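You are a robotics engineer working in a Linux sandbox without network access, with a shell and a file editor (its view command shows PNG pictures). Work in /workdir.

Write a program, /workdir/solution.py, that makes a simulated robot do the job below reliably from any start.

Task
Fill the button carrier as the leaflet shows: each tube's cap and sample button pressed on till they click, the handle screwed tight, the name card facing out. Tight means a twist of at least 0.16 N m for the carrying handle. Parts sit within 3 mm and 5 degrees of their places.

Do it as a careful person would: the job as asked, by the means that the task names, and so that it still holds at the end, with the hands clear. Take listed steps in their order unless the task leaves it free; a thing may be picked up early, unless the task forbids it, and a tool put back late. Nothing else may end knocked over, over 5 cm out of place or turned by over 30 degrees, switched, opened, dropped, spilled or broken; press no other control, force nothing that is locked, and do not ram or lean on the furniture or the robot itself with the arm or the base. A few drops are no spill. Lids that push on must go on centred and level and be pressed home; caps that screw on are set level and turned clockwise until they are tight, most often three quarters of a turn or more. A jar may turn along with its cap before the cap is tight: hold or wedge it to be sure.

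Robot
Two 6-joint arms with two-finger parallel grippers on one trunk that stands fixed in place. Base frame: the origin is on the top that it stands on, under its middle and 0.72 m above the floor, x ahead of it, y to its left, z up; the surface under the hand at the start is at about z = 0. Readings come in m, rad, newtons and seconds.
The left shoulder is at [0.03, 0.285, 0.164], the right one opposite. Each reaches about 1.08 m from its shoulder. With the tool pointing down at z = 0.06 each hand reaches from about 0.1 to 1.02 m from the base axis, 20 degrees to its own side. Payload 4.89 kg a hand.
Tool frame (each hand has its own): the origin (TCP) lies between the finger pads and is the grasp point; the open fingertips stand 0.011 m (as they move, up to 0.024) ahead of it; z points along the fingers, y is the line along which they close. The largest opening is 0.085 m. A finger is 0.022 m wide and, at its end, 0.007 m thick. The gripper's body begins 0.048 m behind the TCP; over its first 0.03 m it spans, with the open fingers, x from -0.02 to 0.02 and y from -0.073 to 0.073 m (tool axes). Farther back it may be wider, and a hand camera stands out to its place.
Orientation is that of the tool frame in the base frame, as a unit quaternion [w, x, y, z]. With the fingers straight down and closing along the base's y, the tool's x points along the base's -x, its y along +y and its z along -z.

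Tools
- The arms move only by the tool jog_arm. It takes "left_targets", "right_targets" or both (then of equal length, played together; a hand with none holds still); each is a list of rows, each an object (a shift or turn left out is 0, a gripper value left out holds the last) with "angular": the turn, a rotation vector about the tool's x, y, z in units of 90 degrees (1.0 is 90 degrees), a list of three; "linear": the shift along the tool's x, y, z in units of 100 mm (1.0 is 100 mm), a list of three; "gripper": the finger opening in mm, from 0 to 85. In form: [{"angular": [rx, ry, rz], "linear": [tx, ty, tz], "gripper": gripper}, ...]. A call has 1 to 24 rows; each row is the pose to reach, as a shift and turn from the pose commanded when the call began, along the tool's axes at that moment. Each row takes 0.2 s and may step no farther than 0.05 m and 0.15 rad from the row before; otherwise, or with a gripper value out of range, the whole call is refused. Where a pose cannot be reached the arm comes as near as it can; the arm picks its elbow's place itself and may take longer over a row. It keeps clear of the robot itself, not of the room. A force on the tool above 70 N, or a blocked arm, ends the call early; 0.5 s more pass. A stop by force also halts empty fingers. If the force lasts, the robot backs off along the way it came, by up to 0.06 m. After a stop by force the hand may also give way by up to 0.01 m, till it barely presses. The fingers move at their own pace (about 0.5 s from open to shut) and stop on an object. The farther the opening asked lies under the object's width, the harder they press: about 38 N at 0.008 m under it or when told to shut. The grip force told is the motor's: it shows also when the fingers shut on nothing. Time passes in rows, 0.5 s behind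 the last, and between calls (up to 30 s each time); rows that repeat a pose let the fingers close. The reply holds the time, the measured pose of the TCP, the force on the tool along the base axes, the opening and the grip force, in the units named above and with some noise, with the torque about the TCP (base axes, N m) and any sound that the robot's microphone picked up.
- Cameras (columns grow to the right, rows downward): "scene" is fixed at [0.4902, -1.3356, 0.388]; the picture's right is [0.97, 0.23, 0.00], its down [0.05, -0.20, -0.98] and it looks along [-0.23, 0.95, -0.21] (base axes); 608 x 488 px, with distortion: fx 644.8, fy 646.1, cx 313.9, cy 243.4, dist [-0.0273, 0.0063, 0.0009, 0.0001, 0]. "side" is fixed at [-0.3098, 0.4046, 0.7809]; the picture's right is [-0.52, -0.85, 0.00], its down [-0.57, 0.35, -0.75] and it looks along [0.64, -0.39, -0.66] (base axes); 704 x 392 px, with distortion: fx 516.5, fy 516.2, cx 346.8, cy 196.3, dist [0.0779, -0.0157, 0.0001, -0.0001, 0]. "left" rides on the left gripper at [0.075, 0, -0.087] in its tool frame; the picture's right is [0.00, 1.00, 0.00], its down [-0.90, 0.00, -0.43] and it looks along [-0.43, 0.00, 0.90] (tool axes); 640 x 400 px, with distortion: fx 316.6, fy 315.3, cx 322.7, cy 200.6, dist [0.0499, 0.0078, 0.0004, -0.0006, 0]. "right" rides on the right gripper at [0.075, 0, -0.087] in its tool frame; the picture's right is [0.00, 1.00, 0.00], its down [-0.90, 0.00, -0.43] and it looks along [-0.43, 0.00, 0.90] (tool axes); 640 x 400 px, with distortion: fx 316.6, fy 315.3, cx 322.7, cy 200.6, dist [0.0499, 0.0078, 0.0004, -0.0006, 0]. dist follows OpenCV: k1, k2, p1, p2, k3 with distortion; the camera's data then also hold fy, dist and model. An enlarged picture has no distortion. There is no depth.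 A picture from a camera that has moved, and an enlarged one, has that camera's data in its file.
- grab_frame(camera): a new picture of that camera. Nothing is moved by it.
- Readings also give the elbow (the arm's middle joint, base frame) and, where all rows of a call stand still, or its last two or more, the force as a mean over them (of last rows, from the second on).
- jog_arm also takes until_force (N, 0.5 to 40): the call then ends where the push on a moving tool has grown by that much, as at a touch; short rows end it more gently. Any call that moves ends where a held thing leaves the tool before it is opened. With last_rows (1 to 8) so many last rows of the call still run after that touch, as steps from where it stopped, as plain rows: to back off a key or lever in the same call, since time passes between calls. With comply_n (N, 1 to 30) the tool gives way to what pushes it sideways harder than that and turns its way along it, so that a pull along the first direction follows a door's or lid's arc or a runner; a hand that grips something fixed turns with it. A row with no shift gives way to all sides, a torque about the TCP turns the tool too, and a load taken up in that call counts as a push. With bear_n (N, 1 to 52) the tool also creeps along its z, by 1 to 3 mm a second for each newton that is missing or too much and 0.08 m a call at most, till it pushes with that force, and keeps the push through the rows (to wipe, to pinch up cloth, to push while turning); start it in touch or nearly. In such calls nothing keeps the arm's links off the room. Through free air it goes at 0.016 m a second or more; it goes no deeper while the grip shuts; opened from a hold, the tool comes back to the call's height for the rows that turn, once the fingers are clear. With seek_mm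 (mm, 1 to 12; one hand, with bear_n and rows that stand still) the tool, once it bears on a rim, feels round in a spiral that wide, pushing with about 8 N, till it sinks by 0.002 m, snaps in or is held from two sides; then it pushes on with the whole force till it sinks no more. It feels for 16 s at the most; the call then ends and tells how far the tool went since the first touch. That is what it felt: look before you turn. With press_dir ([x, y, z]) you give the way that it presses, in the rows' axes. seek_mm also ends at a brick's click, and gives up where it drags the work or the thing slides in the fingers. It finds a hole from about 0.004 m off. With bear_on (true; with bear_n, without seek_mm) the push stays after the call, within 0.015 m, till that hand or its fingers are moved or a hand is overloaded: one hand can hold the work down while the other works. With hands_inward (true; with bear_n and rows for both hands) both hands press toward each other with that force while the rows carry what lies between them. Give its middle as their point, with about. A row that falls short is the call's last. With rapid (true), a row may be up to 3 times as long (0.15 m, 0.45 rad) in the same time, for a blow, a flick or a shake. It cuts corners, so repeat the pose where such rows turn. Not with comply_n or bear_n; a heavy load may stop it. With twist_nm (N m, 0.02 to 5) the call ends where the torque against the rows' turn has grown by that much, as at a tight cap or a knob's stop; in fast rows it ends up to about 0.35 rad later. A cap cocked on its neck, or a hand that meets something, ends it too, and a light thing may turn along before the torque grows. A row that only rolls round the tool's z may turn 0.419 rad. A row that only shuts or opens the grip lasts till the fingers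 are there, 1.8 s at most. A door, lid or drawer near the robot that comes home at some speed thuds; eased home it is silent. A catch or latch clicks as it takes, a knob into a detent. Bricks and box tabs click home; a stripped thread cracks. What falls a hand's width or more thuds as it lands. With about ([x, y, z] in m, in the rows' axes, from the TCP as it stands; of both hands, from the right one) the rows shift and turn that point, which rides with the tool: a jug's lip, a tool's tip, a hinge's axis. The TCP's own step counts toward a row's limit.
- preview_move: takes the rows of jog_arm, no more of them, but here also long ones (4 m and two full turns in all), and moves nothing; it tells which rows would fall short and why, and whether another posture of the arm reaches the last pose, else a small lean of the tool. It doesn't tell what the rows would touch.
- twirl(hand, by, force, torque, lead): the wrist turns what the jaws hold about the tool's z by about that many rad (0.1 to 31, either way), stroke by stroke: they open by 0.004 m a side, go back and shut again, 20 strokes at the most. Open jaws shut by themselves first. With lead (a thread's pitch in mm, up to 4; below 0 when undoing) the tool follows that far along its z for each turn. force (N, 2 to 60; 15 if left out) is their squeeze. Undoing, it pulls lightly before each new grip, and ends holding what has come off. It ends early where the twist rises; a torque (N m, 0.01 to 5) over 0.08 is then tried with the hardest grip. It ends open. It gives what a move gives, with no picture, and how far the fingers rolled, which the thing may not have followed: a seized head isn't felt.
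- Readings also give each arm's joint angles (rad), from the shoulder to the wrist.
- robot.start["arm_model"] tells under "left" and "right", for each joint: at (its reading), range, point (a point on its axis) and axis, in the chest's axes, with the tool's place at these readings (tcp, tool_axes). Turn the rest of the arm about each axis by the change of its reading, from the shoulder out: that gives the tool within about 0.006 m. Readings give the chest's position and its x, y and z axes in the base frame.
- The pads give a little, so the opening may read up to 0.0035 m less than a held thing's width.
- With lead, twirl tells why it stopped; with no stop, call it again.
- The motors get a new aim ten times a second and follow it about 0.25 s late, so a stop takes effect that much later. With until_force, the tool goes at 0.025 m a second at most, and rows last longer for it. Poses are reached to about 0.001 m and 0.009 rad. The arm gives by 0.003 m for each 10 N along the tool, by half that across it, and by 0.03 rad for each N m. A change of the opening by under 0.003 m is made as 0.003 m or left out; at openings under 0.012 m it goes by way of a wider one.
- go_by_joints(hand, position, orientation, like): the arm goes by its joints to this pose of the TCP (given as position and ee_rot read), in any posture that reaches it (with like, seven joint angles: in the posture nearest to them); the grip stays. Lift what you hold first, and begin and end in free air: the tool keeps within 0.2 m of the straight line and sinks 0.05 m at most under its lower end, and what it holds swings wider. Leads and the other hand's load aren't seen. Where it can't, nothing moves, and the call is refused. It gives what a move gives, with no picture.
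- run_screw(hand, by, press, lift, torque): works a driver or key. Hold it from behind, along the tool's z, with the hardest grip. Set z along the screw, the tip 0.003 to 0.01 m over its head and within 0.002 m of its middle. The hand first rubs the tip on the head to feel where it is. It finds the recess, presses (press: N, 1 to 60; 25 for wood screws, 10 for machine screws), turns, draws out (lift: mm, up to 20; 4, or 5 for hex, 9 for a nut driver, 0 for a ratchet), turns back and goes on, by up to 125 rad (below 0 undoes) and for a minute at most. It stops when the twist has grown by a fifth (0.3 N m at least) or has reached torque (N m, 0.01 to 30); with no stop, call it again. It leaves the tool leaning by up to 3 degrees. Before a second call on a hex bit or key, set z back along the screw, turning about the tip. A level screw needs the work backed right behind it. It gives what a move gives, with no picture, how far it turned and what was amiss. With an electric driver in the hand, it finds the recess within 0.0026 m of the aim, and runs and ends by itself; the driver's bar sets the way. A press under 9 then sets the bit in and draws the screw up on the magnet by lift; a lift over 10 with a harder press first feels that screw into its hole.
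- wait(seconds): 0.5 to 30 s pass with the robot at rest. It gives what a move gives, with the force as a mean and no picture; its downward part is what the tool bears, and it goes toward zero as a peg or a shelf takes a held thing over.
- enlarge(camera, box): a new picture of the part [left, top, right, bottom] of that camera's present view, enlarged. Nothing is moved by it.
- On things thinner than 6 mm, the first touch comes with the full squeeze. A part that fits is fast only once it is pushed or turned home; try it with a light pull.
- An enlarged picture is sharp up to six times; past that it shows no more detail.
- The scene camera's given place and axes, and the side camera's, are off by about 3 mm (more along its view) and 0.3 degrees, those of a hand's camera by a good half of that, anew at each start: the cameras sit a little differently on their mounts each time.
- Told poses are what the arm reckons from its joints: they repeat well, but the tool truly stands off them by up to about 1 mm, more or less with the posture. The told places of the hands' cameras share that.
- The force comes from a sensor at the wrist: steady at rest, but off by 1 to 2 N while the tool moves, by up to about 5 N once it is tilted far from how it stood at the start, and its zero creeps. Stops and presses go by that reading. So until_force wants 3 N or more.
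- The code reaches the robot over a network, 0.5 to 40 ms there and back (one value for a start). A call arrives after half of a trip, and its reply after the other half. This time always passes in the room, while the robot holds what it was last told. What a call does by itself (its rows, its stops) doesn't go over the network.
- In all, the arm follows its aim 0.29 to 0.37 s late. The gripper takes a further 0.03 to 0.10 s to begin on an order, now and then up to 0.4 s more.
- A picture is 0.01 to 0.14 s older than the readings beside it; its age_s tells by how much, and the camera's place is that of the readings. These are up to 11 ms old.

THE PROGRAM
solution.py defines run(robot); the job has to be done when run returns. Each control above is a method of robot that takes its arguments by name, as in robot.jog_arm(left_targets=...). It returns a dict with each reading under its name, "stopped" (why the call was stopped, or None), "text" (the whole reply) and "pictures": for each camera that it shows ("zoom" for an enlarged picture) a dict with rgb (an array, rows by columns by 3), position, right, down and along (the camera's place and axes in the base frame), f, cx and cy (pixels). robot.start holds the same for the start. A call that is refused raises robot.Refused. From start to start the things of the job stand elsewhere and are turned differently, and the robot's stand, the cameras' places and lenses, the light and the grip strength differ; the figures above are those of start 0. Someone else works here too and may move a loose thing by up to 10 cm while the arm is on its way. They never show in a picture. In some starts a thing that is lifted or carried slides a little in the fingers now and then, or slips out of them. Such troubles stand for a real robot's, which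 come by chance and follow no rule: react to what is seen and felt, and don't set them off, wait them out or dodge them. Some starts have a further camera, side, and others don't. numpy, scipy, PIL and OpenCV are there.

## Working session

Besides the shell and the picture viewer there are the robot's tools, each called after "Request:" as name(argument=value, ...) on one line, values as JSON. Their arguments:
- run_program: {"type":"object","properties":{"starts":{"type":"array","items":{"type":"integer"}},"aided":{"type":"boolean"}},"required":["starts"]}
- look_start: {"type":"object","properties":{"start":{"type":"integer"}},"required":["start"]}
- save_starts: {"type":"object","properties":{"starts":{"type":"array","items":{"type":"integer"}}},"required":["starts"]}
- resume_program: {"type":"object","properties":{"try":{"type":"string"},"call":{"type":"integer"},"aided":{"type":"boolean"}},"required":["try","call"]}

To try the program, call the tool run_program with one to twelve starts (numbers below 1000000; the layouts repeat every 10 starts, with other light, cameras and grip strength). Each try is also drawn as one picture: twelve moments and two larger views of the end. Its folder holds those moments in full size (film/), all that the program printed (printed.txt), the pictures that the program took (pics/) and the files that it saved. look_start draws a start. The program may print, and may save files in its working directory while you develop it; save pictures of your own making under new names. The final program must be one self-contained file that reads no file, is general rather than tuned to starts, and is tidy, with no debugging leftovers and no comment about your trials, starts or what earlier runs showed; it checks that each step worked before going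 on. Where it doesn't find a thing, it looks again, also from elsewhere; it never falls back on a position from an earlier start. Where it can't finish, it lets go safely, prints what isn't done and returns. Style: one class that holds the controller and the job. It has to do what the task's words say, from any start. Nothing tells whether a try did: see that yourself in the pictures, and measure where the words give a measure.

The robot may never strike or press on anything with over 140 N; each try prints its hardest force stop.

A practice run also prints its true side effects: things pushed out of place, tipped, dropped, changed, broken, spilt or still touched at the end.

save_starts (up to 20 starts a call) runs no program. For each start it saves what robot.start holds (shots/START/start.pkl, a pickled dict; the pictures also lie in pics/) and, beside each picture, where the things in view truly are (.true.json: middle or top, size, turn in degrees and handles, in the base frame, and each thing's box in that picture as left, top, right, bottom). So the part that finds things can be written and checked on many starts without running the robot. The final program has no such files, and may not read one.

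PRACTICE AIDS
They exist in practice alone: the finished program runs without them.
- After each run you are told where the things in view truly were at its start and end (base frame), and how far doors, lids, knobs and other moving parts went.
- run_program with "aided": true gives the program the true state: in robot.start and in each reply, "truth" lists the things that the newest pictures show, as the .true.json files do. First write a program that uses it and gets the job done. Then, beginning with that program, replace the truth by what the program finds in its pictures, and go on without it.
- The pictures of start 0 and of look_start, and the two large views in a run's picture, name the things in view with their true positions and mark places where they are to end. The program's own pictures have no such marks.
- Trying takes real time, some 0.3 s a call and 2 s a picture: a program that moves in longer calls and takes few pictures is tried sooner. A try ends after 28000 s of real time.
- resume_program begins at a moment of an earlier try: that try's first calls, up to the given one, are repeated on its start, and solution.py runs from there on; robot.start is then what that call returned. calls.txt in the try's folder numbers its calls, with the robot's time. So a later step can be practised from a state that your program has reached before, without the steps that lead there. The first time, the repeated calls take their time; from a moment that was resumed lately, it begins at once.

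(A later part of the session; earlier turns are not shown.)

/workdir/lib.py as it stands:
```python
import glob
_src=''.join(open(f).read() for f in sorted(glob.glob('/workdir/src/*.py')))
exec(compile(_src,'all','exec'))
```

```bash
cd /workdir; cat src/50_motion.py; cat devlog.py
```

```text
# ---------------------------------------------------------------- the controller and the job

class CarrierJob:
    def __init__(self, robot):
        self.robot = robot
        self.state = robot.start
        self.random = np.random.default_rng(0)
        self.things = {}
        self.parts = {(kind, colour): SimpleNamespace(kind=kind, colour=colour, name=f"{colour or ''} {kind}".strip(), top=None,
                                                      axes=np.eye(3), home=None, face=-1, not_at=[], doubted=False, rests=[],
                                                      fallen=False, placed=False, done=False)
                      for kind in HOLD for colour in (COLOURS if kind in COLOURED else [None])}
        self.carrier = None
        self.layout = None
        self.clicked = False
        self.wall = 0.58
        self.floor = 0.17
        self.held = {hand: None for hand in HANDS}
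        self.barred = {hand: [] for hand in HANDS}
        self.gains = {hand: np.ones(3) for hand in HANDS}
        self.correction = {hand: np.zeros(6) for hand in HANDS}
        self.cameras = {}
        for hand in HANDS:
            view, (tcp, axes) = make_view(robot.start["pictures"][hand]), self.pose(hand)
            view.eye, view.axes = (view.eye - tcp) @ axes, axes.T @ view.axes
            self.cameras[hand] = view

    # -- readings

    def call(self, control, **arguments):
        reply = getattr(self.robot, control)(**arguments)
        if "left_position" in reply:
            self.state = reply
        self.clicked |= any(sound in str(reply.get("heard")) for sound in ("snap", "click"))
        return reply

    def pose(self, hand):
        w, x, y, z = self.state[hand + "_ee_rot"]
        return np.array(self.state[hand + "_position"]), Rotation.from_quat([x, y, z, w]).as_matrix()

    def joints(self, hand):
        return np.delete(self.state[hand + "_joint angles"], 2)

    def width(self, hand):
        return self.state[hand + "_grip_width"]

    def force(self, hand):
        return np.array(self.state[hand + "_ft_force"])

    # -- keeping clear

    def obstacles(self, ignore=()):
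        return [s for name, solids in self.things.items() if name not in ignore for s in solids]

    def shoulder_room(self, hand, swings):
        """The least room that the shoulder has on its way from here to each of these angles."""
        now = self.joints(hand)[0]
        steps = now + np.arange(-120, 121) * 0.04
        centres, radii = link_balls(forward(hand, np.c_[steps, np.zeros((len(steps), 5))])[2][1:2], 0.02)
        room = (distance_to(centres, self.obstacles(["leaflet"])) - radii).min(1) - 0.002
        room = np.where(room >= room[120] - 0.001, np.maximum(room, 0.001), room)
        return np.interp(swings, steps, np.r_[np.minimum.accumulate(room[120::-1])[:0:-1], np.minimum.accumulate(room[120:])])

    def spare(self, hand, q, width=None, loaded=True, ignore=(), others=None):
        """For rows of joint angles: the room left beyond the least that has to be kept.

        There is a row of results for each posture of the other arm in others, if that is given.
        """
        q = np.atleast_2d(q)
        postures = [self.joints(OTHER[hand])] if others is None else others
        result = np.full((len(postures), len(q)), -1.0)
        good = joints_allowed(np.nan_to_num(q, nan=9))
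        if good.any():
            tcp, axes, links = forward(hand, q[good])
            load = self.held[hand].balls if loaded and self.held[hand] else np.empty((0, 4))
            balls = np.vstack([load, gripper_balls(self.width(hand) if width is None else width)])
            tool = tcp[:, None] + balls[:, :3] @ axes.transpose(0, 2, 1)
            arm, arm_radii = link_balls(links[2:])
            wrist, wrist_radii = link_balls(links[5:])
            body, radii = np.concatenate([tool, arm], 1), np.r_[balls[:, 3], arm_radii + 0.002]
            front, front_radii = np.concatenate([tool, wrist], 1), np.r_[balls[:, 3], wrist_radii]
            gaps = [distance_to(body, self.obstacles(ignore)) - radii - 0.002,
                    distance_to(body, POST) - radii - 0.006 * (np.arange(len(radii)) >= len(load)),
                    distance_to(front, FEET) - front_radii,
                    self.wall - body[..., 1] - radii - 0.012,
                    4 * (front[..., 2] - front_radii - self.floor),
                    link_distance(tool, links[4]) - balls[:, 3] - 0.03,
                    10 * (norm((links[6][1] - links[0][1])[:, None, :2], axis=-1) - WRIST_OUT - 0.03)]
            gaps += [link_distance(front, link) - front_radii - keep for link, keep in zip(links, (0.03, 0.038, 0.037))]
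            gaps += [np.abs(q[good] - posture) @ LEVER[:, None] - 0.05 for posture in self.barred[hand]]
            own, keep = np.min([g.min(1) for g in gaps], 0), np.where(np.arange(len(radii)) < len(balls), 0.016, 0.026)
            for row, posture in zip(result, postures):
                row[good] = np.minimum(own, (distance_to(body, arm_solids(OTHER[hand], posture)) - radii - keep).min(1))
            result[:, good] = np.where(self.shoulder_room(hand, q[good, 0]) > 0, result[:, good], -1)
        return result[0] if others is None else result

    def route(self, hand, goal, keep):
        """Joint angles from here to goal with clear straight stretches between them, or None."""
        ends = np.array([self.joints(hand), goal])
        at_ends = self.spare(hand, ends)
        if at_ends[1] < 0:
            return None

        def clear(a, b):
            q = np.linspace(a, b, int(np.abs(b - a) @ LEVER / 0.015) + 2)
            away = np.abs(q[:, None] - ends) @ LEVER
            return np.all(self.spare(hand, q) >= np.minimum(keep, (at_ends - 0.001 + 0.05 * away).min(1)))

        if clear(*ends):
            return ends
        tcp, axes, _ = forward(hand, ends)
        outward = unit((tcp - FOOT * MIRROR[hand]) * [1, 1, 0])
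        near = np.vstack([inverse(hand, tcp + up * Z + out * outward - back * axes[:, :, 2], axes)
                          for up in (0.0, 0.05, 0.1, 0.2) for out, back in ((0, 0), (0.05, 0), (0.12, 0), (0, 0.06))])
        loose = self.random.uniform([ends[:, 0].min() - 0.5, -0.8, 0.6, 0, 0, 0], [ends[:, 0].max() + 0.5, 0.6, 2.3, 0, 0, 0], (300, 6))
        mix = ends[0] + self.random.random((len(loose), 1)) * (ends[1] - ends[0])
        loose[:, 3] = loose[:, 1] + loose[:, 2] - (mix[:, 1] + mix[:, 2] - mix[:, 3])
        loose[:, 4:] = mix[:, 4:]
        near, loose = near[self.spare(hand, near) > keep / 2], loose[self.spare(hand, loose) > keep + 0.01]
        nodes = np.vstack([ends, near, loose[:40]])
        cost = norm((nodes[:, None] - nodes) * LEVER, axis=-1) + 0.05
        checked = set()
        for _ in range(200):
            length, before = dijkstra(cost, indices=0, return_predecessors=True)
            if not np.isfinite(length[1]):
                return None
            path = [1]
            while path[0] != 0:
                path.insert(0, before[path[0]])
            for a, b in zip(path, path[1:]):
                if (a, b) not in checked and not clear(nodes[a], nodes[b]):
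                    cost[a, b] = cost[b, a] = 0
                    break
                checked.add((a, b))
            else:
                return nodes[path]
        return None

    def low_way(self, hand, goal, up):
        """Poses that lift the held part just clear and bring it to goal low over bare table, where a fall does least harm."""
        now, (tcp, tool), load, cell = self.joints(hand), self.pose(hand), self.held[hand].balls, 0.012
        rises = tcp + np.arange(0.006, LIFT + SAG, 0.002)[:, None] * up
        lifted = rises[:, 2] + (load[:, :3] @ tool[2] - load[:, 3]).min() > 0.005
        start, end = rises[np.argmax(lifted & (self.spare(hand, inverse(hand, rises, tool)) > 0.004))], forward(hand, goal)[0][0]
        length, ahead = norm((end - start)[:2]), unit((end - start) * [1, 1, 0] + 1e-6 * X)
        angle = np.abs(goal - now).sum() + 1e-6
        count = int(max(length / cell, angle / 0.25)) + 1
        steps = np.arange(-7, count + 8)
        share = np.clip(steps / count, 0, 1)
        heights = np.sort(np.r_[start[2] + LEVELS, end[2]])
        points = (at(start, 0) + (share * length + (steps - share * count) * cell)[:, None, None, None] * ahead
                  + cell * np.arange(-10, 11)[:, None, None] * np.cross(Z, ahead) + heights[:, None] * Z)
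        axes = forward(hand, now + share[:, None] * (goal - now))[1]
        room = np.array([self.spare(hand, inverse(hand, layer.reshape(-1, 3), a)).reshape(layer.shape[:2]) for layer, a in zip(points, axes)])
        first, last = (7, 10, np.searchsorted(heights, start[2])), (7 + count, 10, np.searchsorted(heights, end[2]))
        keep = np.minimum(0.005, np.min([max(room[c], 0) - 0.001 + 0.1 * norm(points - points[c], axis=-1) for c in (first, last)], 0))
        fall = points[..., 2] + (load[:, :3] @ axes[:, 2].T - load[:, 3:]).min(0)[:, None, None]
        crowd = np.exp(-distance_to(points[:, :, :1] * [1, 1, 0], self.obstacles() + POST + FEET) / 0.03)
        risk = 1 + 50 * fall * (1 + 2 * crowd) + 1500 * np.maximum(0.015 - room, 0)
        cells = cheapest_way(points, np.where((room > keep) & (fall > 0.004), risk, np.inf), first, last)
        if cells is None:
            return None
        turned = np.r_[0, np.cumsum(Rotation.from_matrix(axes[1:] @ axes[:-1].transpose(0, 2, 1)).magnitude() + 1e-9)]
        rows = paced(np.vstack([np.r_[tcp, 0], np.c_[points[cells], turned[cells[0]]]]))
        axes = forward(hand, now + np.interp(rows[:, 3], turned, share)[:, None] * (goal - now))[1]
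        return list(zip(rows[:, :3], axes))

    def parking(self, hand):
        """Where this arm is and where else it can wait."""
        return np.vstack([self.joints(hand), PARKED[self.spare(hand, PARKED, others=[PARKED[1]])[0] > 0.015]])

    # -- moving

    def jog(self, hand, poses, opening=None, **options):
        """One jog through poses given in the base frame; False if it is stopped or falls short."""
        tcp, axes = self.pose(hand)
        rows = [{"linear": (10 * (p - tcp) @ axes).tolist(),
                 "angular": (Rotation.from_matrix(axes.T @ r).as_rotvec() * 2 / np.pi).tolist()} for p, r in poses]
        if opening is not None:
            rows = [dict(row, gripper=1000 * opening) for row in rows]
        reply = self.call("jog_arm", **{hand + "_targets": rows}, **options)
        if "out of reach" in reply["text"] and norm(self.pose(hand)[0] - poses[-1][0]) > 0.002:
            nearest = np.argmin([norm(p - self.pose(hand)[0]) for p, _ in poses])
            self.barred[hand] += [q for q in inverse(hand, *poses[min(nearest + 2, len(poses) - 1)]) if np.isfinite(q).all()]
            return False
        return not reply["stopped"]

    def follow(self, hand, poses, opening=None, **options):
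        return all(self.jog(hand, poses[first:first + 22], opening, **options) for first in range(0, len(poses), 22))

    def slide(self, hand, goal, goal_axes=None, step=0.025, **options):
        """A straight move of the tool."""
        tcp, axes = self.pose(hand)
        spin = np.zeros(3) if goal_axes is None else Rotation.from_matrix(goal_axes @ axes.T).as_rotvec()
        count = int(1.5 * max(norm(goal - tcp) / step, norm(spin) / 0.12)) + 1
        poses = [(tcp + t * (goal - tcp), turn(spin, t) @ axes) for t in eased(count)]
        return self.follow(hand, poses + poses[-1:], **options)

    def set_fingers(self, hand, opening):
        self.call("jog_arm", **{hand + "_targets": [{"gripper": 1000 * opening}] * 2})
        return self.width(hand)

    def travel(self, hand, path, opening=None):
        """Moves along a route."""
        rows = []
        for a, b in zip(path, path[1:]):
            tcp, axes, _ = forward(hand, np.linspace(a, b, 21))
            spin = Rotation.from_matrix(axes[1:] @ axes[:-1].transpose(0, 2, 1)).magnitude()
            count = int(30 * max(norm(np.diff(tcp, axis=0), axis=1).max() / 0.042, spin.max() / 0.125)) + 1
            rows += [a + t * (b - a) for t in eased(count)] + [b]
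        tcp, axes, _ = forward(hand, np.array(rows))
        return self.follow(hand, list(zip(tcp, axes)), opening) and norm(self.pose(hand)[0] - tcp[-1]) < 0.01

    def go(self, hand, goal):
        for keep in (0.015, 0.004):
            path = self.route(hand, goal, keep)
            if path is not None:
                return self.travel(hand, path)
        return False

    def make_way(self, hand, q, **model):
        """Moves the other arm aside, if need be, so that this one has room in all these postures."""
        other = OTHER[hand]
        places = self.parking(other)
        room = np.minimum(self.spare(hand, q, others=places, **model).min(1), 0.05)
        gap = [(distance_to(link_balls(forward(hand, q)[2][4:])[0], arm_solids(other, place))).min() for place in places]
        merit = room + 0.1 * np.minimum(gap, 0.22) - 0.002 * np.abs(places - places[0]) @ LEVER
        for i in np.argsort(-merit):
            if room[i] < 0:
                break
            if i == 0 or self.go(other, places[i]):
                return True
        return False

    # -- looking

    def snap(self, hand, box=None):
        if box is None:
            picture = self.call("grab_frame", camera=hand)["pictures"][hand]
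        else:
            picture = self.call("enlarge", camera=hand, box=box)["pictures"]["zoom"]
        return corrected(make_view(picture, self.gains[hand]), self.correction[hand])

    def snap_at(self, hand, point, radius):
        """An enlarged picture of what lies within radius of the point."""
        tcp, axes = self.pose(hand)
        camera, point = self.cameras[hand], (point - tcp) @ axes
        size = np.array(camera.rgb.shape[1::-1])
        depth = (point - camera.eye) @ camera.axes[:, 2]
        half = size / size[1] * np.clip(camera.lens[0, 0] * radius / depth, size[1] / 10, size[1] / 2)
        middle = np.clip(project(camera, point), half, size - half)
        return self.snap(hand, [int(round(v)) for v in np.r_[middle - half, middle + half]])

    def look_at(self, hand, target, distance, facing=-Z, spread=0.03, ignore=(), within=2.0):
        """Brings the hand's camera to where nothing hides the target; False if there is no such place."""
        axes = np.array([pointing_down(yaw, tilt) for yaw in np.radians(np.arange(0, 360, 15))
                         for tilt in np.radians(np.arange(-25, 60, 10))])
        sight = axes @ SIGHT
        eyes = target - distance * sight
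        q = inverse(hand, eyes - axes @ CAMERA_AT, axes)
        spare = self.spare(hand, q)
        cost = 2 * norm(sight - facing, axis=1) + 0.5 * norm((q - self.joints(hand)) * LEVER, axis=1) + 10 * np.maximum(0.04 - spare, 0)
        corners = target + spread * np.array([X, -X, Y, -Y])
        lines = eyes[:, None, None] + np.linspace(0.05, 0.9, 20)[:, None, None] * (corners - eyes[:, None, None])
        cost += 1.5 * (distance_to(lines, self.obstacles(ignore)).min(1) <= 0).mean(1)
        tried = 0
        for i in sorted(np.flatnonzero((spare > 0.012) & (norm(sight - facing, axis=1) < within)), key=lambda i: cost[i]):
            blinds = arm_solids(hand, q[i])[:7] + arm_solids(OTHER[hand], self.joints(OTHER[hand])) + POST
            if distance_to(lines[i], blinds).min() > 0.001:
                if self.go(hand, q[i]):
                    return True
                tried += 1
                if tried == 3:
                    break
        return False

    def stand_at(self, hand, eye, yaw, tilt):
        """Brings the hand's camera to this place; the angles are the tool's, in degrees."""
        axes = pointing_down(*np.radians([yaw, tilt]))
        q = inverse(hand, eye - axes @ CAMERA_AT, axes)[0]
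        return self.spare(hand, q)[0] > 0.005 and self.go(hand, q)

    def calibrate(self, hand, shots):
        """Finds how the camera sits on its mount from pictures of the open fingers, given with the tool's poses."""
        def scene(shift):
            return [(corrected(view, np.r_[shift, 0, 0, 0]), finger_outline(*pose, 0.085)) for view, pose in shots]

        shift, share = fit_outlines(scene, np.zeros(3), black_edge, (0.005, 0.002, 0.0015))
        if share > 0.5:
            self.correction[hand][:3] += shift
        return share > 0.5


# ======== development only
import pickle, os, glob, time, functools
def fmt(x):
    if isinstance(x,np.ndarray): return '('+' '.join(f'{v*1e3:.1f}' if x.size==3 and np.abs(x).max()<0.8 else f'{v:.2f}' for v in x.ravel())+')' if x.size<9 else 'R'
    if isinstance(x,(float,np.floating)): return f'{x:.4g}'
    if isinstance(x,(tuple,list)): return '['+' '.join(fmt(v) for v in x)+']'
    if isinstance(x,SimpleNamespace): return getattr(x,'name','ns')
    return str(x)
TN={'tube':'%s button tube','cap':'%s cap','button':'%s sample button'}
class Dev(CarrierJob):
    ncalls=0; npics=0; LOG=None
    def __init__(s,robot):
        P=robot.start.setdefault('pictures',{})
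        for h in HANDS:
            if h not in P: P[h]=robot.grab_frame(camera=h)['pictures'][h]
        super().__init__(robot); s.tr={t['name']:t for t in robot.start.get('truth',[])}; s.saved=[]
        Dev.LOG=open('log.txt','w')
    def log(s,*a,loud=False):
        line=f"[{s.state['time']:.0f}|{s.ncalls}] "+' '.join(fmt(x) for x in a); print(line,file=Dev.LOG,flush=True)
        if loud and (a[0].strip() in('END','TROUBLE','twist','SHORT','STOP')): print(line[:110])
    def call(s,control,**k):
        r=super().call(control,**k); s.ncalls+=1
        if r.get('pictures') and control in('grab_frame','enlarge'): 
            s.fresh={t['name']:t for t in r.get('truth',[])}
            cur=getattr(s,'now','') or ''; cur={'card':'name card'}.get(cur,cur.replace(' tube',' button tube').replace('button','sample button') if cur.endswith('button') else cur.replace(' tube',' button tube'))
            for n,t in s.fresh.items():
                o=s.tr.get(n)
                if o and n!=cur and not getattr(s,'was',None)==n and (norm(np.subtract(o['centre'],t['centre']))>0.003 or abs(o.get('tilt',0)-t.get('tilt',0))>4):
                    s.log('    MOVED',n,np.array(o['centre']),np.array(t['centre']),t.get('tilt'),loud=t['centre'][2]>0.001)
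                s.tr[n]=t
            if cur not in s.fresh: s.tr.pop(cur,None)
        st=r.get('stopped')
        if r.get('heard'): s.log('    heard',r['heard'],loud='snap' not in str(r['heard']))
        if st and 'as much as was asked' not in st and 'twist at' not in st: s.log('    STOP',control,st[:150],loud=True)
        if control=='twirl': s.log('    twirl',k['by'],r.get('fingers rolled'),st,s.pose(k['hand'])[0])
        return r
    def jog(s,hand,poses,opening=None,**o):
        r=super().jog(hand,poses,opening,**o); d=s.pose(hand)[0]-poses[-1][0]
        if 'out of reach' in s.state['text']:
            s.log('    SHORT',hand,d,s.joints(hand),s.joints(OTHER[hand]),loud=True); s.log([l for l in s.state['text'].split('\n') if 'reach' in l])
        return r
    def set_fingers(s,h,o):
        r=super().set_fingers(h,o); s.log('    fingers',o*1e3,r*1e3,s.state[h+'_finger_force']); return r
    def snap(s,hand,box=None):
        v=super().snap(hand,box); s.last_view=v
        s.saved.append(dict(n=s.ncalls,hand=hand,box=box,eye=v.eye,axes=v.axes,lens=v.lens,dist=v.dist,gains=s.gains[hand],pose=s.pose(hand),width=s.width(hand),
            things=dict(s.things),held=s.held[hand] and (s.held[hand].part.name,*s.held_pose(hand)),carrier=s.carrier,truth=s.fresh,why=__import__('sys')._getframe(2 if box else 1).f_code.co_name,now=getattr(s,'now',None),
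            jpg=cv2.imencode('.png',np.uint8(np.clip(v.rgb,0,1)*255))[1] if False else None))
        return v
    def truth(s,p):
        t=s.fresh.get('name card' if p.kind=='card' else TN.get(p.kind,'%s')%p.colour)
        return t
    def off(s,p,top,axes):
        t=s.truth(p)
        if not t: return 'no truth'
        h={'tube':0.0475,'cap':0.0093,'button':0.0063,'card':0.025}[p.kind]
        return ['truth-exp',np.array(t['centre'])-(top-h*axes[:,2]),'tilt',t.get('tilt'),'yaw',t.get('yaw')]
    def plan(s,p):
        t=time.time(); r=super().plan(p)
        if r is None: s.log('  plan none',round(time.time()-t,1),loud=True); return r
        s.log('  plan',r.hand,r.direct,'cost',r.cost,'tilt',round(float(np.degrees(np.arcsin(np.clip(r.grasp.axes[2,0],-1,1))))),r.grasp.tcp,round(time.time()-t,1),loud=p.fallen); return r
    def spot(s,h,p):
        r=super().spot(h,p); s.log('  spot',r and r[0]-p.top,(fit_card.last[1:] if p.kind=='card' else refit_fallen.last if p.fallen else getattr(fit_round,'last',[0])[1:]),r and s.off(p,*r),loud=r is None or p.fallen); return r
    def check_hold(s,h):
        p=s.held[h].part; a=s.held_pose(h)
        find_hold.last=0; r=super().check_hold(h); b=s.held_pose(h); d=(b[0]-a[0])@s.pose(h)[1]; o=s.off(p,*a)
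        s.log('  hold',s.width(h),s.state[h+'_finger_force'],'moved',d,getattr(find_slide,'last',0),r,find_hold.last,o,loud=norm(d)>0.002 or (o!='no truth' and norm(o[1])>0.003)); return r
    def nudge(s,p):
        a=p.top; s.log('  nudge',p,a,loud=True); super().nudge(p); s.log('  nudged',p.top-a,loud=True)
    def sight_seat(s,h,p):
        a=s.seat(p); r=super().sight_seat(h,p); s.log('  seat',r,None if r is None else r-a,fit_round.last[1:] if p.kind in('cap','button') else fit_carrier.last,loud=r is None); return r
    def lower(s,h,top,axes,start,force,*a):
        r=super().lower(h,top,axes,start,force,*a); s.log('  lower',r*1e3,(s.held_pose(h)[0]-top),s.force(h),bool(s.state['stopped']),loud=r>(ENTRY[s.held[h].part.kind].high if s.held[h].part.kind in ENTRY else 0.007)); return r
    def see_seated(s,h,p,over=0.0):
        r=super().see_seated(h,p,over); s.log('  seated',r-s.seat(p),fit_round.last[1:],s.off(p,r,np.eye(3))); return r
    def view_card(s,p,top,axes,sides):
        r=super().view_card(p,top,axes,sides); s.log('  card',r,*((p.top-top,p.face,printed_side.last,fit_card.last[1],'tip',np.degrees(fit_card.last[0][3]),s.off(p,p.top,p.axes)) if r else ()),loud=True); return r
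    def try_twist(s,h):
        r=super().try_twist(h); s.log('  twist',r,loud=True); return r
    def search(s,p):
        s.log('  search',p,p.top,p.fallen,loud=True); super().search(p); s.log('  found',p.top,'tilt',round(float(np.degrees(np.arccos(np.clip(p.axes[2,2],-1,1))))),s.off(p,p.top,p.axes),loud=True)
    def let_go(s):
        s.log('  TROUBLE',__import__('sys').exc_info()[1]); super().let_go()
    def search_carrier(s,first=()):
        super().search_carrier(first); s.log('  carrier',s.carrier)
    def survey(s):
        if s.layout: return
        tr=dict(s.tr); super().survey(); s.log('survey',s.layout,s.wall,s.correction['left'][:3],s.correction['right'][:3])
        for p in s.parts.values():
            t=s.tr.get('name card' if p.kind=='card' else TN.get(p.kind,'%s')%p.colour); e=None if not t or p.top is None else norm((p.top-t['centre'])[:2])
            s.log('  ',p,p.top,e and e*1e3,loud=p.top is None or bool(e and e>0.006))
    def fit(s,p):
        s.now=p.name; s.log('FIT',p)
        pickle.dump({k:v for k,v in vars(s).items() if k not in('robot','state','saved','last_view','cameras')},open(f'ck_{p.name.replace(" ","_")}_{s.ncalls}.pkl','wb'))
        super().fit(p)
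        if p.name==STOP_AFTER: raise RuntimeError('enough')
    def __setattr__(s,k,v):
        if k=='located': s.log('  located',v[0],v[2:],loud=True)
        object.__setattr__(s,k,v)
def run(robot):
    import threading
    guard=threading.Timer(LIMIT,lambda:os._exit(3)); guard.daemon=True; guard.start()
    try: run_(robot)
    finally: guard.cancel()
def run_(robot):
    j=Dev(robot)
    if RESUME:
        vars(j).update(pickle.load(open(glob.glob(f'/workdir/runs/{RESUME[0]}*/**/ck_{RESUME[1]}_*.pkl',recursive=True)[0],'rb')))
    try: j.do(); j.log('END',[p.name for p in j.parts.values() if not p.done],loud=True); extra(j)
    finally: pickle.dump(j.saved,open('views.pkl','wb'))
def extra(j):
    p=j.parts['card',None]; j.call('enlarge',camera='scene',box=[200,150,440,340]); j.log('card',j.truth(p),j.carrier and j.seat(p) if False else '')
RESUME=None
STOP_AFTER=None

LIMIT=2400
```

```bash
cd /workdir; cat src/30_find.py
```

```text
# ---------------------------------------------------------------- finding the things

CARRIER_HALF, CARRIER_TOP = np.array([0.072, 0.1]), 0.03
HOLES = np.array([(0.042 * row, 0.068 * column, 0) for row in (1, -1) for column in (1, 0, -1)])
CARD_HALF, CARD_TOP = np.array([0.001, 0.042, 0.025]), 0.058
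PLATE_HALF, PLATE_AT, PLATE_TOP = (0.03, 0.105), -0.045, 0.008
LEAFLET_HALF, LEAFLET_LEAN = np.array([0.15, 0.212, 0.002]), np.radians(30)
PLAN_AT, PLAN_SCALE = np.array([0.046, -0.136, 0.0]), 0.427
# Round parts: radius, height, the height of the top at the start, and the rings that show in a picture.
# A ring is its radius, its depth under the top, and how far its wall goes down from there.
ROUND = {
    "tube": SimpleNamespace(radius=0.0145, height=0.095, top=0.1, rings=[(0.0131, 0.0021, 0.0039), (0.0128, 0.0016, 0)]),
    "cap": SimpleNamespace(radius=0.0185, height=0.019, top=0.019, rings=[(0.0178, 0.001, 0.018), (0.0038, 0, 0)]),
    "button": SimpleNamespace(radius=0.0115, height=0.013, top=0.024, rings=[(0.0109, 0.0012, 0.0051), (0.0087, 0, 0)]),
    "handle": SimpleNamespace(radius=0.016, height=0.141, top=0.148, rings=[(0.016, 0.004, 0.017), (0.0123, 0, 0)])}
# Between which depths under its top a part's side is coloured.
BAND = {"tube": (0.02, 0.042), "cap": (0.004, 0.016), "button": (0.002, 0.005)}
# The rings that show of a long part in the fingers. Each also has the side on which the label lies (1 under it, -1 over it),
# whether only its front shows, and a weight.
MARKS = {"tube": [(0.0128, 0.0016, 0, 0, False, 1), (0.0131, 0.0021, 0.0039, 0, False, 0.7), (0.0143, 0, 0, 0, False, 0.5),
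                  (0.0147, 0.02, 0, 1, True, 0.9), (0.0147, 0.042, 0, -1, True, 0.9), (0.0145, 0.095, 0, 0, True, 0.4)],
         "handle": [(0.0123, 0, 0, 0, False, 0.7), (0.016, 0.004, 0.017, 0, False, 1), (0.016, 0.004, 0, 0, True, 0.4),
                    (0.008, 0.121, 0, 0, True, 0.6), (0.008, 0.141, 0, 0, True, 0.3), (0.005, 0.121, 0, 0, True, 0.3)]}


def finger_outline(tcp, axes, width):
    half, tip = width / 2, tip_of(width)
    rows = []
    for s in (-1, 1):
        rows += [((x, s * half, tip), Z, X) for x in np.linspace(-0.005, 0.005, 8)]
        rows += [((-0.011, s * half, tip - z), -X, Z) for z in np.linspace(0.006, 0.022, 8)]
        rows += [((0.0095, s * (half + y), tip - 0.0015), Z, Y) for y in np.linspace(0.0015, 0.0055, 8)]
    points, outward, tangent = np.array(rows).transpose(1, 0, 2) @ axes.T
    return tcp + points, outward, tangent


def ring_share(mask, inner, outer):
    """For each cell: the share of the ring around it, given in cells, that lies in the mask."""
    n = int(outer)
    r = np.hypot(*np.mgrid[-n:n + 1, -n:n + 1])
    ring = np.float32((r >= inner) & (r <= outer))
    return cv2.filter2D(np.float32(mask), -1, ring / ring.sum(), borderType=cv2.BORDER_CONSTANT)


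def is_part(rgb, kind, colour):
    return is_white(rgb) if kind == "tube" else is_dark_wood(rgb) if kind == "handle" else is_coloured(rgb, colour)


def find_round(view, kind, colour, top, half):
    """Places near top (the middle of its top face) where such a round part shows, the likeliest first."""
    shape = ROUND[kind]
    step, below = shape.radius / 9, np.dot(shape.rings[0], [0, 1, 0.5]) * Z
    points = grid_on(top - below, np.add(half, 2 * shape.radius), step)
    rgb = sample(view, points)
    mask = is_part(rgb, kind, colour)
    score = (ring_share(mask, 6.5, 8) if kind == "cap" else ring_share(mask, 0, 7.5)) - 2 * ring_share(mask | ~in_picture(view, points), 13, 16)
    if kind in ("cap", "button") and top[2] < 0.03:
        score *= np.minimum(ring_share(is_table(rgb) | is_light_wood(rgb), 13, 16) / 0.45, 1)
    score[:17], score[-17:], score[:, :17], score[:, -17:] = 0, 0, 0, 0
    found = []
    while score.max() > 0.55 and len(found) < 12:
        around = norm(points - points.reshape(-1, 3)[score.argmax()], axis=-1) < 2 * shape.radius
        found.append(points[around & (score > 0.85 * score.max())].mean(0) + below)
        score[around] = 0
    return found


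def top_outline(view, kind, top, up=Z, wider=0.0):
    """The outline of a round part that is seen from over its top."""
    return joined([round_outline(view, top - depth * up, radius + wider, wall, up, int(4000 * radius))
                   for radius, depth, wall in ROUND[kind].rings])


def fit_round(view, kind, top):
    """The middle of an upright round part's top face, from its outline; None if the outline isn't there."""
    def scene(v):
        return [(view, top_outline(view, kind, top + at(v, 0), wider=v[2]))]

    shift, clarity = best_shift(*scene(np.zeros(3))[0], colour_edge, 0.005, np.eye(3))
    narrow = max(0.0012, 2.5 * norm(top - view.eye) / view.lens[0, 0])
    v, share = fit_outlines(scene, shift, colour_edge, (narrow, narrow), pull=[0, 0, 2])
    fit_round.last = v, share, clarity
    return top + at(v, 0) if clarity > 1.6 and share > 0.45 else None


def find_slide(view, kind, top, up, across):
    """How far a round part has slid between pads that close along across."""
    slides = np.array(list(itertools.product(np.arange(-8, 9) * 0.00025, np.arange(-3, 4) * 0.0003, np.arange(-32, 13) * 0.0005)))
    shifts = slides @ [np.cross(across, Z), across, Z]
    points, outward, tangent = top_outline(view, kind, top, up)
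    score = edge_rating(view, (points + shifts[:, None], outward, tangent), 0.0003)[0].mean(1)
    best = (score - 0.02 * (slides[:, 0] / 0.001) ** 2).argmax()
    find_slide.last = score[best] / np.median(score)
    return shifts[best] * (score[best] > 1.4 * np.median(score))


def rate_holds(view, part, tops, ups, gap):
    """How well the view shows a long part in the fingers in each of these poses."""
    score = 0
    for radius, depth, wall, label, front, weight in MARKS[part.kind]:
        outline = round_outline(view, tops - depth * ups, radius, wall, ups, 24)
        if front:
            outline = [each[:, np.r_[0:4, 20:24]] for each in outline]
        pixel = norm(outline[0][0, 0] - view.eye) / view.lens[0, 0]
        clear = edge_rating(view, outline, max(gap, 1.2 * pixel))[0]
        if front:
            clear = clear * np.clip(4 * (outline[1] * unit(view.eye - outline[0])).sum(-1), 0.5, 1)
        if label:
            on, off = (sample(view, outline[0] - side * max(2 * gap, 0.002) * ups[:, None]) for side in (label, -label))
            clear = clear * is_coloured(on, part.colour) * np.clip(0.4 + 4 * (hsv(on)[1] - hsv(off)[1]), 0, 1.3)
        score = score + weight * clear.mean(1)
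    return score / sum(mark[-1] for mark in MARKS[part.kind])


def find_hold(view, part, top, up, across):
    """How far a long part has slid between pads that close along across, and by what angle it has swung about that line.

    None if the view doesn't clearly show it elsewhere than it was.
    """
    def rate(v, gap):
        ups = np.cos(v[:, 3:]) * up + np.sin(v[:, 3:]) * np.cross(across, up)
        return rate_holds(view, part, top + v[:, :3] @ basis, ups, gap) - norm(v[:, :3], axis=1) - 0.05 * np.abs(v[:, 3])

    sideways = unit(np.cross(across, top - view.eye))
    basis, steps = np.array([sideways, np.cross(sideways, across), across]), np.array([0.0015, 0.004, 0.0006, 0.07])
    v = np.array(list(itertools.product(range(-12, 13), range(-4, 7), [0], range(-12, 13)))) * steps
    near = np.array(list(itertools.product((-1, 0, 1), repeat=4)))
    for gap, count in ((0.0012, 60), (0.0008, 40), (0.0005, 20), (0.0003, 10), (0.0003, 5)):
        steps = 0.55 * steps
        v = np.unique((v[np.argsort(-rate(v, gap))[:count], None] + near * steps).reshape(-1, 4).round(6), axis=0)
    unmoved = np.array(list(itertools.product(range(-3, 4), repeat=4))) * [0.0004, 0.0006, 0.0003, 0.005]
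    score = rate(v, 0.0003)
    best = v[score.argmax()]
    find_hold.last = score.max(), rate(unmoved, 0.0003).max(), np.degrees(best[3])
    return (best[:3] @ basis, best[3]) if score.max() > max(0.37, rate(unmoved, 0.0003).max() + 0.045) else None


def side_shows(view, kind, colour, top):
    """Whether the side of an upright round part, which the light doesn't bleach as it may its top, has this colour."""
    toward = unit((view.eye - top) * [1, 1, 0])
    side = np.array([turn(Z, a) @ toward for a in np.linspace(-0.7, 0.7, 7)])
    rgb = sample(view, top + ROUND[kind].radius * side - np.linspace(*BAND[kind], 12)[:, None, None] * Z)
    votes = {name: is_coloured(rgb, name).mean() for name in COLOURS}
    slant = norm((view.eye - top)[:2]) / (view.eye - top)[2]
    return votes.pop(colour) > max(0.35, *votes.values()) and 0.12 < slant < 0.9


def carrier_outline(view, place):
    """The carrier's rim, its foot and its holes."""
    axes = turn(Z, place[2])
    long, short = np.linspace(-0.085, 0.085, 60), np.linspace(-0.058, 0.058, 40)
    rims = [box_outline(at(place, z), axes, CARRIER_HALF, (long, short, long[np.abs(long) > 0.055], short)) for z in (CARRIER_TOP - 0.0006, 0.0006)]
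    return joined(rims + [round_outline(view, at(place, CARRIER_TOP) + axes @ hole, 0.0163, count=30) for hole in HOLES])


def fit_carrier(view, place, blinds=()):
    """The carrier's x, y and yaw, with its card holder on its -x side; None if it isn't near place."""
    points, outward, _ = carrier_outline(view, place)
    lines = points + np.linspace(0.02, 0.9, 45)[:, None, None] * (view.eye - points)
    seen = (distance_to(lines, blinds).min(0) > 0.002) & ((points[:, 2] > 0.01) | ((outward * (view.eye - points)).sum(1) > 0.02))
    seen &= in_picture(view, points, 10)
    if seen.sum() < 60:
        return None

    def scene(v):
        return [(view, [each[seen] for each in carrier_outline(view, v)])]

    place = place + best_shift(*scene(place)[0], colour_edge, 0.006, np.eye(3))[0]
    narrow = max(0.0012, 2 * norm(at(place, CARRIER_TOP) - view.eye) / view.lens[0, 0])
    place = fit_outlines(scene, place, colour_edge, (2 * narrow, narrow, narrow))[0]
    clarity = best_shift(*scene(place)[0], colour_edge, 0.006, np.eye(3))[1]
    fit_carrier.last = clarity
    return place if clarity > 1.55 else None


def find_carrier(view, near, half):
    layer = CARRIER_TOP, lambda rgb: 1.0 * is_dark_wood(rgb) - is_table(rgb), lambda x, y: patch(x, y, CARRIER_HALF, 0.012)
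    _, middle, yaw = best_match(view, [layer], at(near, 0), half, 0.14, 0.003, np.radians(np.arange(-90, 90, 3)))
    place = fit_carrier(view, at(middle, yaw))
    if place is None:
        return None
    axes = turn(Z, place[2])
    brass = [1 - is_table(sample(view, grid_on(at(place, 0.02) + s * 0.083 * axes[:, 0], (0.003, 0.04), 0.002, axes))).mean() for s in (-1, 1)]
    return place + [0, 0, np.pi * (brass[1] > brass[0] + 0.4)]


def find_leaflet(view):
    """The middle of the leaflet's lower edge and its axes (up the sheet, to its left, out of it), or None."""
    def foot(x, y):
        sheet = (x > 0) & (x < 0.012) & (np.abs(y) < LEAFLET_HALF[1])
        table = (x > -0.015) & (x < 0.012) & (np.abs(y) < LEAFLET_HALF[1] + 0.015) & ~sheet
        return sheet / sheet.sum() - table / table.sum()

    layer = 0.002, lambda rgb: 1.0 * is_paper(rgb) - is_table(rgb), foot
    score, middle, yaw = best_match(view, [layer], np.array([0.38, -0.3, 0]), (0.15, 0.25), 0.23, 0.003, np.radians(np.arange(-40, 41)))
    return (middle, turn(Z, yaw) @ turn(Y, LEAFLET_LEAN - np.pi / 2)) if score > 1.2 else None


def read_plan(view, middle, axes):
    """The colour of each hole, from the leaflet's drawing of the carrier from above; None if it can't be read."""
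    layer = 0.0, lambda rgb: ~is_paper(rgb) | (rgb.max(-1) < 0.3), lambda x, y: patch(x, y, PLAN_SCALE * CARRIER_HALF, 0.006)
    score, middle, yaw = best_match(view, [layer], middle, 0.03, 0.06, 0.001, np.radians(np.arange(-4, 5, 2)), axes)
    spots = np.array([grid_on(middle + PLAN_SCALE * axes @ turn(Z, yaw) @ hole, 0.005, 0.001, axes) for hole in HOLES])
    rgb = sample(view, spots)
    votes = np.array([is_coloured(rgb, colour).mean((1, 2)) for colour in COLOURS]).T
    holes, colours = linear_sum_assignment(-votes)
    read_plan.last = score, votes
    return [list(COLOURS)[i] for i in colours] if score > 0.5 and votes[holes, colours].min() > 0.2 else None


def find_wall(view):
    """How far the table is seen to go to the left, where a wall stands."""
    points = grid_on(np.array([0.35, 0.6, 0]), (0.12, 0.3), 0.004)
    table = is_table(sample(view, points)).mean(0) > 0.5
    return points[0, np.cumsum(2 * table - 1).argmax(), 1]


def find_card(view, near, half):
    """The middle of the card's top edge and its axes (across, along and up), with the handle's cup on its -y side; or None."""
    plate = PLATE_TOP, is_light_wood, lambda x, y: patch(x, y - PLATE_AT, PLATE_HALF, 0.008)
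    edge = CARD_TOP, whiteness, lambda x, y: 2 * patch(x, y, (0.0012, CARD_HALF[1]), 0.004)
    score, middle, yaw = best_match(view, [plate, edge], at(near, 0), half, 0.17, 0.0015, np.radians(np.arange(0, 360, 3)))
    find_card.last = score
    return (at(middle, CARD_TOP), turn(Z, yaw)) if score > 0.6 else None


def fit_card(view, top, axes, tips=(0.0,)):
    """The same more exactly, from the outline of the card's upper part; it may stand tipped on a corner by about one of these angles."""
    half = CARD_HALF * [1, 1, 0.7]
    outline = box_silhouette((view.eye - top) @ axes + half[2] * Z, half)
    outline = outline[:, outline[0, :, 2] > 0.001 - half[2]]
    outline[0, :, 2] -= half[2]

    def pose(v):
        return top + axes @ at(v, CARD_HALF[1] * abs(v[3])), turn(Z, v[2]) @ axes @ turn(X, v[3])

    def scene(v):
        points, outward, tangent = outline @ pose(v)[1].T
        return [(view, (pose(v)[0] + points, outward, tangent))]

    fits = []
    for tip in tips:
        v = np.array([0, -0.03 * tip, 0, tip])
        for reach in (0.004, 0.012):
            v[:3] += best_shift(*scene(v)[0], white_edge, reach, axes)[0] @ axes
            v, share = fit_outlines(scene, v, white_edge, (0.003, 0.0015, 0.0012))
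            fits.append((share, v.copy()))
    share, v = max(fits, key=lambda fit: fit[0])
    fit_card.last = v, share
    edge = pose(v)[0] + np.linspace(-0.038, 0.038, 39)[:, None] * pose(v)[1][:, 1]
    behind = 0.003 * np.sign((top - view.eye) @ axes[:, 0]) * axes[:, 0]
    shine = whiteness(sample(view, edge)) - np.maximum(whiteness(sample(view, edge + behind)), 0)
    return pose(v) if share > 0.78 and np.percentile(shine, 25) > 0.12 else None


def printed_side(view, top, axes):
    """On which side along its x the card has writing, told from the face that the view shows."""
    side = np.sign((view.eye - top) @ axes[:, 0])
    shade = sample(view, grid_on(top + axes @ [side * CARD_HALF[0], 0, -0.016], (0.032, 0.008), 0.0004, axes[:, 1:])).mean(-1)
    paper = cv2.morphologyEx(shade, cv2.MORPH_CLOSE, np.ones((15, 1)))
    printed_side.last = np.mean(shade < 0.8 * paper)
    return side if np.mean(shade < 0.8 * paper) > 0.04 else -side
```

```bash
cd /workdir; for s in 81 82 86 83 85; do echo == $s; cat runs/045_start$s/printed.txt; ls runs/045_start$s; done; cat t64.py; cat rv.py
```

```text
== 81
Trying again: the pink cap is not in the fingers
Trying again: the purple button is not in the fingers
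Left out: the purple button is not to be seen
Not done: purple button
calls.txt
film
film.png
pics
printed.txt
solution.py
== 82
Trying again: the card doesn't go in
Left out: the card is not to be seen
Not done: card
calls.txt
film
film.png
pics
printed.txt
solution.py
== 86
Trying again: the yellow cap is not in the fingers
Trying again: the pink button is not in the fingers
Trying again: the pink button doesn't go in
Trying again: the orange button is not in the fingers
Left out: the orange button is not to be seen
Not done: orange button
calls.txt
film
film.png
pics
printed.txt
solution.py
== 83
Trying again: the pink button doesn't go in
Trying again: no hand gets to the handle
calls.txt
film
film.png
pics
printed.txt
solution.py
== 85
Trying again: no hand has room for the blue cap
Trying again: the blue button doesn't go in
calls.txt
film
film.png
pics
printed.txt
solution.py
from PIL import Image
import sys,glob
def mont(files,out,cols=3,w=520):
    ims=[Image.open(f).convert('RGB') for f in files]; ims=[i.resize((w,int(i.height*w/i.width))) for i in ims]; h=max(i.height for i in ims)
    W=Image.new('RGB',(w*min(cols,len(ims)),h*((len(ims)+cols-1)//cols)))
    for k,i in enumerate(ims): W.paste(i,(k%cols*w,k//cols*h))
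    W.save(out)
if __name__=='__main__':
    d=glob.glob(f'runs/{sys.argv[1]}*')[0]; mont([glob.glob(f'{d}/pics/{n}_*.png')[0] for n in sys.argv[2:]],'v/a.png')
from lib import *
import pickle,json,glob,os
from PIL import Image
np.set_printoptions(precision=1,suppress=True,linewidth=190)
def load(run):
    d=sorted(glob.glob(f'/workdir/runs/{run}*'))[0]; S=pickle.load(open(d+'/views.pkl','rb'))
    F=[f for f in sorted(glob.glob(d+'/pics/*.png'),key=lambda f:int(os.path.basename(f).split('_')[0])) if not os.path.basename(f).startswith('000')]
    J=[json.load(open(f[:-4]+'.json')) for f in F]; i=0; out=[]
    for e in S:
        while i<len(F) and not(norm(np.array(J[i]['position'])-e['eye'])<0.008 and abs(J[i]['f']-e['lens'][0,0])<0.01 and norm(np.array(J[i]['along'])-e['axes'][:,2])<0.01): i+=1
        if i==len(F): break
        out.append(SimpleNamespace(**e,file=F[i])); i+=1
    return out
def view(e):
    rgb=cv2.GaussianBlur(np.float32(np.asarray(Image.open(e.file).convert('RGB'))*e.gains/255),(0,0),0.7)
    return SimpleNamespace(rgb=rgb,lens=e.lens,dist=e.dist,eye=e.eye,axes=e.axes)
def draw(v,pts,col=(0,255,0),im=None,k=1):
    if im is None: im=np.ascontiguousarray(cv2.resize(np.uint8(np.clip(v.rgb,0,1)*255),None,fx=k,fy=k,interpolation=cv2.INTER_CUBIC))
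    for u in project(v,pts).reshape(-1,2): cv2.circle(im,tuple(int(x) for x in np.clip(np.rint((u+0.5)*k-0.5),-99,9999)),1,col,-1)
    return im
def save(ims,out,cols=3):
    h=max(i.shape[0] for i in ims); w=max(i.shape[1] for i in ims); W=np.zeros((h*((len(ims)+cols-1)//cols),w*min(cols,len(ims)),3),np.uint8)
    for k,i in enumerate(ims): W[k//cols*h:k//cols*h+i.shape[0],k%cols*w:k%cols*w+i.shape[1]]=i
    Image.fromarray(W).save(out)
def crop(im,v,p,r,k=1):
    u=(project(v,p)*k).astype(int); P=np.pad(im,((r,r),(r,r),(0,0))); u=np.clip(u,0,np.array(im.shape[1::-1])); return P[u[1]:u[1]+2*r,u[0]:u[0]+2*r]
```

```bash
cd /workdir; tail -n 150 runs/045_start81/calls.txt | awk '{printf "%s ", $0; if (NR%4==0) print ""}' | cut -c1-220 | head -50; ls runs/045_start81/pics/*.png | sed 's/.*\///' | sort -n | tail -n 110 | tr '\n' ' '
```

```text
415 930.5 s jog_arm 416 933.3 s jog_arm 417 933.4 s enlarge 418 938.7 s jog_arm 
419 940.5 s jog_arm 420 940.6 s enlarge 421 949.0 s jog_arm 422 950.6 s jog_arm 
423 950.6 s grab_frame 424 955.8 s jog_arm 425 960.8 s jog_arm 426 963.0 s jog_arm 
427 963.1 s enlarge 428 968.3 s jog_arm 429 973.3 s jog_arm 430 974.9 s jog_arm 
431 975.0 s enlarge 432 980.1 s jog_arm 433 981.1 s jog_arm 434 981.2 s enlarge 
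435 989.5 s jog_arm 436 989.5 s enlarge 437 994.9 s jog_arm 438 1000.0 s jog_arm 
439 1001.6 s jog_arm 440 1001.6 s enlarge 441 1006.8 s jog_arm 442 1008.4 s jog_arm 
443 1008.5 s enlarge 444 1016.9 s jog_arm 445 1018.5 s jog_arm 446 1018.6 s grab_frame 
447 1023.7 s jog_arm 448 1028.8 s jog_arm 449 1032.2 s jog_arm 450 1032.2 s grab_frame 
451 1037.4 s jog_arm 452 1041.6 s jog_arm 453 1041.7 s grab_frame 454 1046.8 s jog_arm 
455 1051.8 s jog_arm 456 1054.8 s jog_arm 457 1054.9 s grab_frame 458 1060.0 s jog_arm 
459 1060.1 s grab_frame 460 1064.0 s jog_arm 461 1064.1 s enlarge 462 1069.2 s jog_arm 
463 1074.3 s jog_arm 464 1075.9 s jog_arm 465 1075.9 s enlarge 466 1081.1 s jog_arm 
467 1082.1 s jog_arm 468 1082.1 s enlarge 469 1090.7 s jog_arm 470 1091.7 s jog_arm 
471 1091.7 s enlarge 472 1097.1 s jog_arm 473 1102.1 s jog_arm 474 1104.3 s jog_arm 
475 1104.4 s enlarge 476 1109.7 s jog_arm 477 1111.5 s jog_arm 478 1111.6 s enlarge 
479 1117.1 s jog_arm 480 1117.2 s grab_frame 481 1142.5 s jog_arm 482 1142.5 s grab_frame 
483 1147.1 s jog_arm 484 1147.1 s grab_frame 485 1152.3 s jog_arm 486 1152.3 s grab_frame 
487 1155.2 s jog_arm 488 1155.2 s enlarge 489 1156.3 s jog_arm 490 1159.3 s jog_arm 
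491 1161.1 s jog_arm 492 1169.1 s jog_arm 493 1173.7 s jog_arm 494 1174.9 s jog_arm 
495 1174.9 s enlarge 496 1175.0 s enlarge 497 1178.2 s jog_arm 498 1180.0 s jog_arm 
499 1181.2 s jog_arm 500 1183.1 s jog_arm 501 1184.2 s jog_arm 502 1184.2 s enlarge 
503 1185.5 s jog_arm 504 1187.5 s jog_arm 505 1189.6 s jog_arm 506 1191.0 s jog_arm 
507 1192.5 s jog_arm 508 1203.3 s jog_arm 509 1208.3 s jog_arm 510 1212.9 s jog_arm 
511 1221.0 s jog_arm 512 1224.2 s jog_arm 513 1224.2 s enlarge 514 1225.3 s jog_arm 
515 1228.3 s jog_arm 516 1229.5 s jog_arm 517 1237.5 s jog_arm 518 1238.9 s jog_arm 
519 1239.0 s grab_frame 520 1239.4 s grab_frame 521 1240.5 s enlarge 522 1242.8 s jog_arm 
523 1244.9 s jog_arm 524 1246.1 s jog_arm 525 1248.1 s jog_arm 526 1249.2 s jog_arm 
527 1249.2 s enlarge 528 1250.5 s jog_arm 529 1252.8 s jog_arm 530 1296.4 s twirl 
531 1351.3 s twirl 532 1373.5 s twirl 533 1386.1 s twirl 534 1387.9 s jog_arm 
535 1389.0 s jog_arm 536 1390.0 s jog_arm 537 1391.2 s jog_arm 538 1393.5 s jog_arm 
539 1397.6 s jog_arm 540 1397.6 s grab_frame 541 1401.3 s jog_arm 542 1401.3 s enlarge 
543 1404.0 s jog_arm 544 1409.4 s jog_arm 545 1411.3 s jog_arm 546 1411.3 s enlarge 
547 1412.4 s jog_arm 548 1415.4 s jog_arm 549 1416.6 s jog_arm 550 1425.2 s jog_arm 
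551 1428.8 s jog_arm 552 1429.8 s jog_arm 553 1429.9 s grab_frame 554 1432.0 s jog_arm 
555 1433.9 s jog_arm 556 1436.7 s jog_arm 557 1438.3 s jog_arm 558 1439.3 s jog_arm 
559 1440.8 s jog_arm 560 1441.8 s jog_arm 561 1443.9 s jog_arm 562 1448.8 s jog_arm 
563 1448.8 s enlarge 564 1453.8 s jog_arm 
096_zoom.png 100_zoom.png 107_left.png 108_left.png 109_zoom.png 115_zoom.png 120_zoom.png 130_left.png 131_left.png 132_zoom.png 138_zoom.png 144_zoom.png 154_zoom.png 159_zoom.png 162_zoom.png 166_zoom.png 170_zoom.png 174_zoom.png 176_left.png 181_zoom.png 185_zoom.png 189_zoom.png 192_zoom.png 197_zoom.png 200_zoom.png 202_zoom.png 210_zoom.png 211_zoom.png 218_zoom.png 226_zoom.png 234_zoom.png 235_zoom.png 242_zoom.png 250_zoom.png 257_zoom.png 258_zoom.png 264_zoom.png 273_zoom.png 279_zoom.png 280_zoom.png 287_zoom.png 296_zoom.png 304_zoom.png 308_right.png 310_zoom.png 311_zoom.png 318_zoom.png 329_zoom.png 336_zoom.png 337_zoom.png 343_zoom.png 353_zoom.png 360_zoom.png 361_zoom.png 367_zoom.png 375_zoom.png 382_zoom.png 383_zoom.png 390_zoom.png 398_zoom.png 405_zoom.png 406_zoom.png 413_zoom.png 421_zoom.png 430_zoom.png 431_zoom.png 437_zoom.png 444_zoom.png 454_zoom.png 458_zoom.png 461_zoom.png 464_zoom.png 468_zoom.png 472_zoom.png 475_left.png 479_zoom.png 483_zoom.png 486_zoom.png 489_zoom.png 493_zoom.png 496_zoom.png 499_left.png 503_left.png 507_left.png 511_left.png 513_left.png 515_zoom.png 519_zoom.png 522_zoom.png 525_zoom.png 530_zoom.png 533_zoom.png 535_left.png 537_left.png 539_left.png 541_left.png 544_zoom.png 551_zoom.png 552_zoom.png 558_zoom.png 570_zoom.png 576_right.png 577_right.png 578_zoom.png 584_zoom.png 599_right.png 601_zoom.png 605_zoom.png 612_right.png 623_zoom.png 
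```

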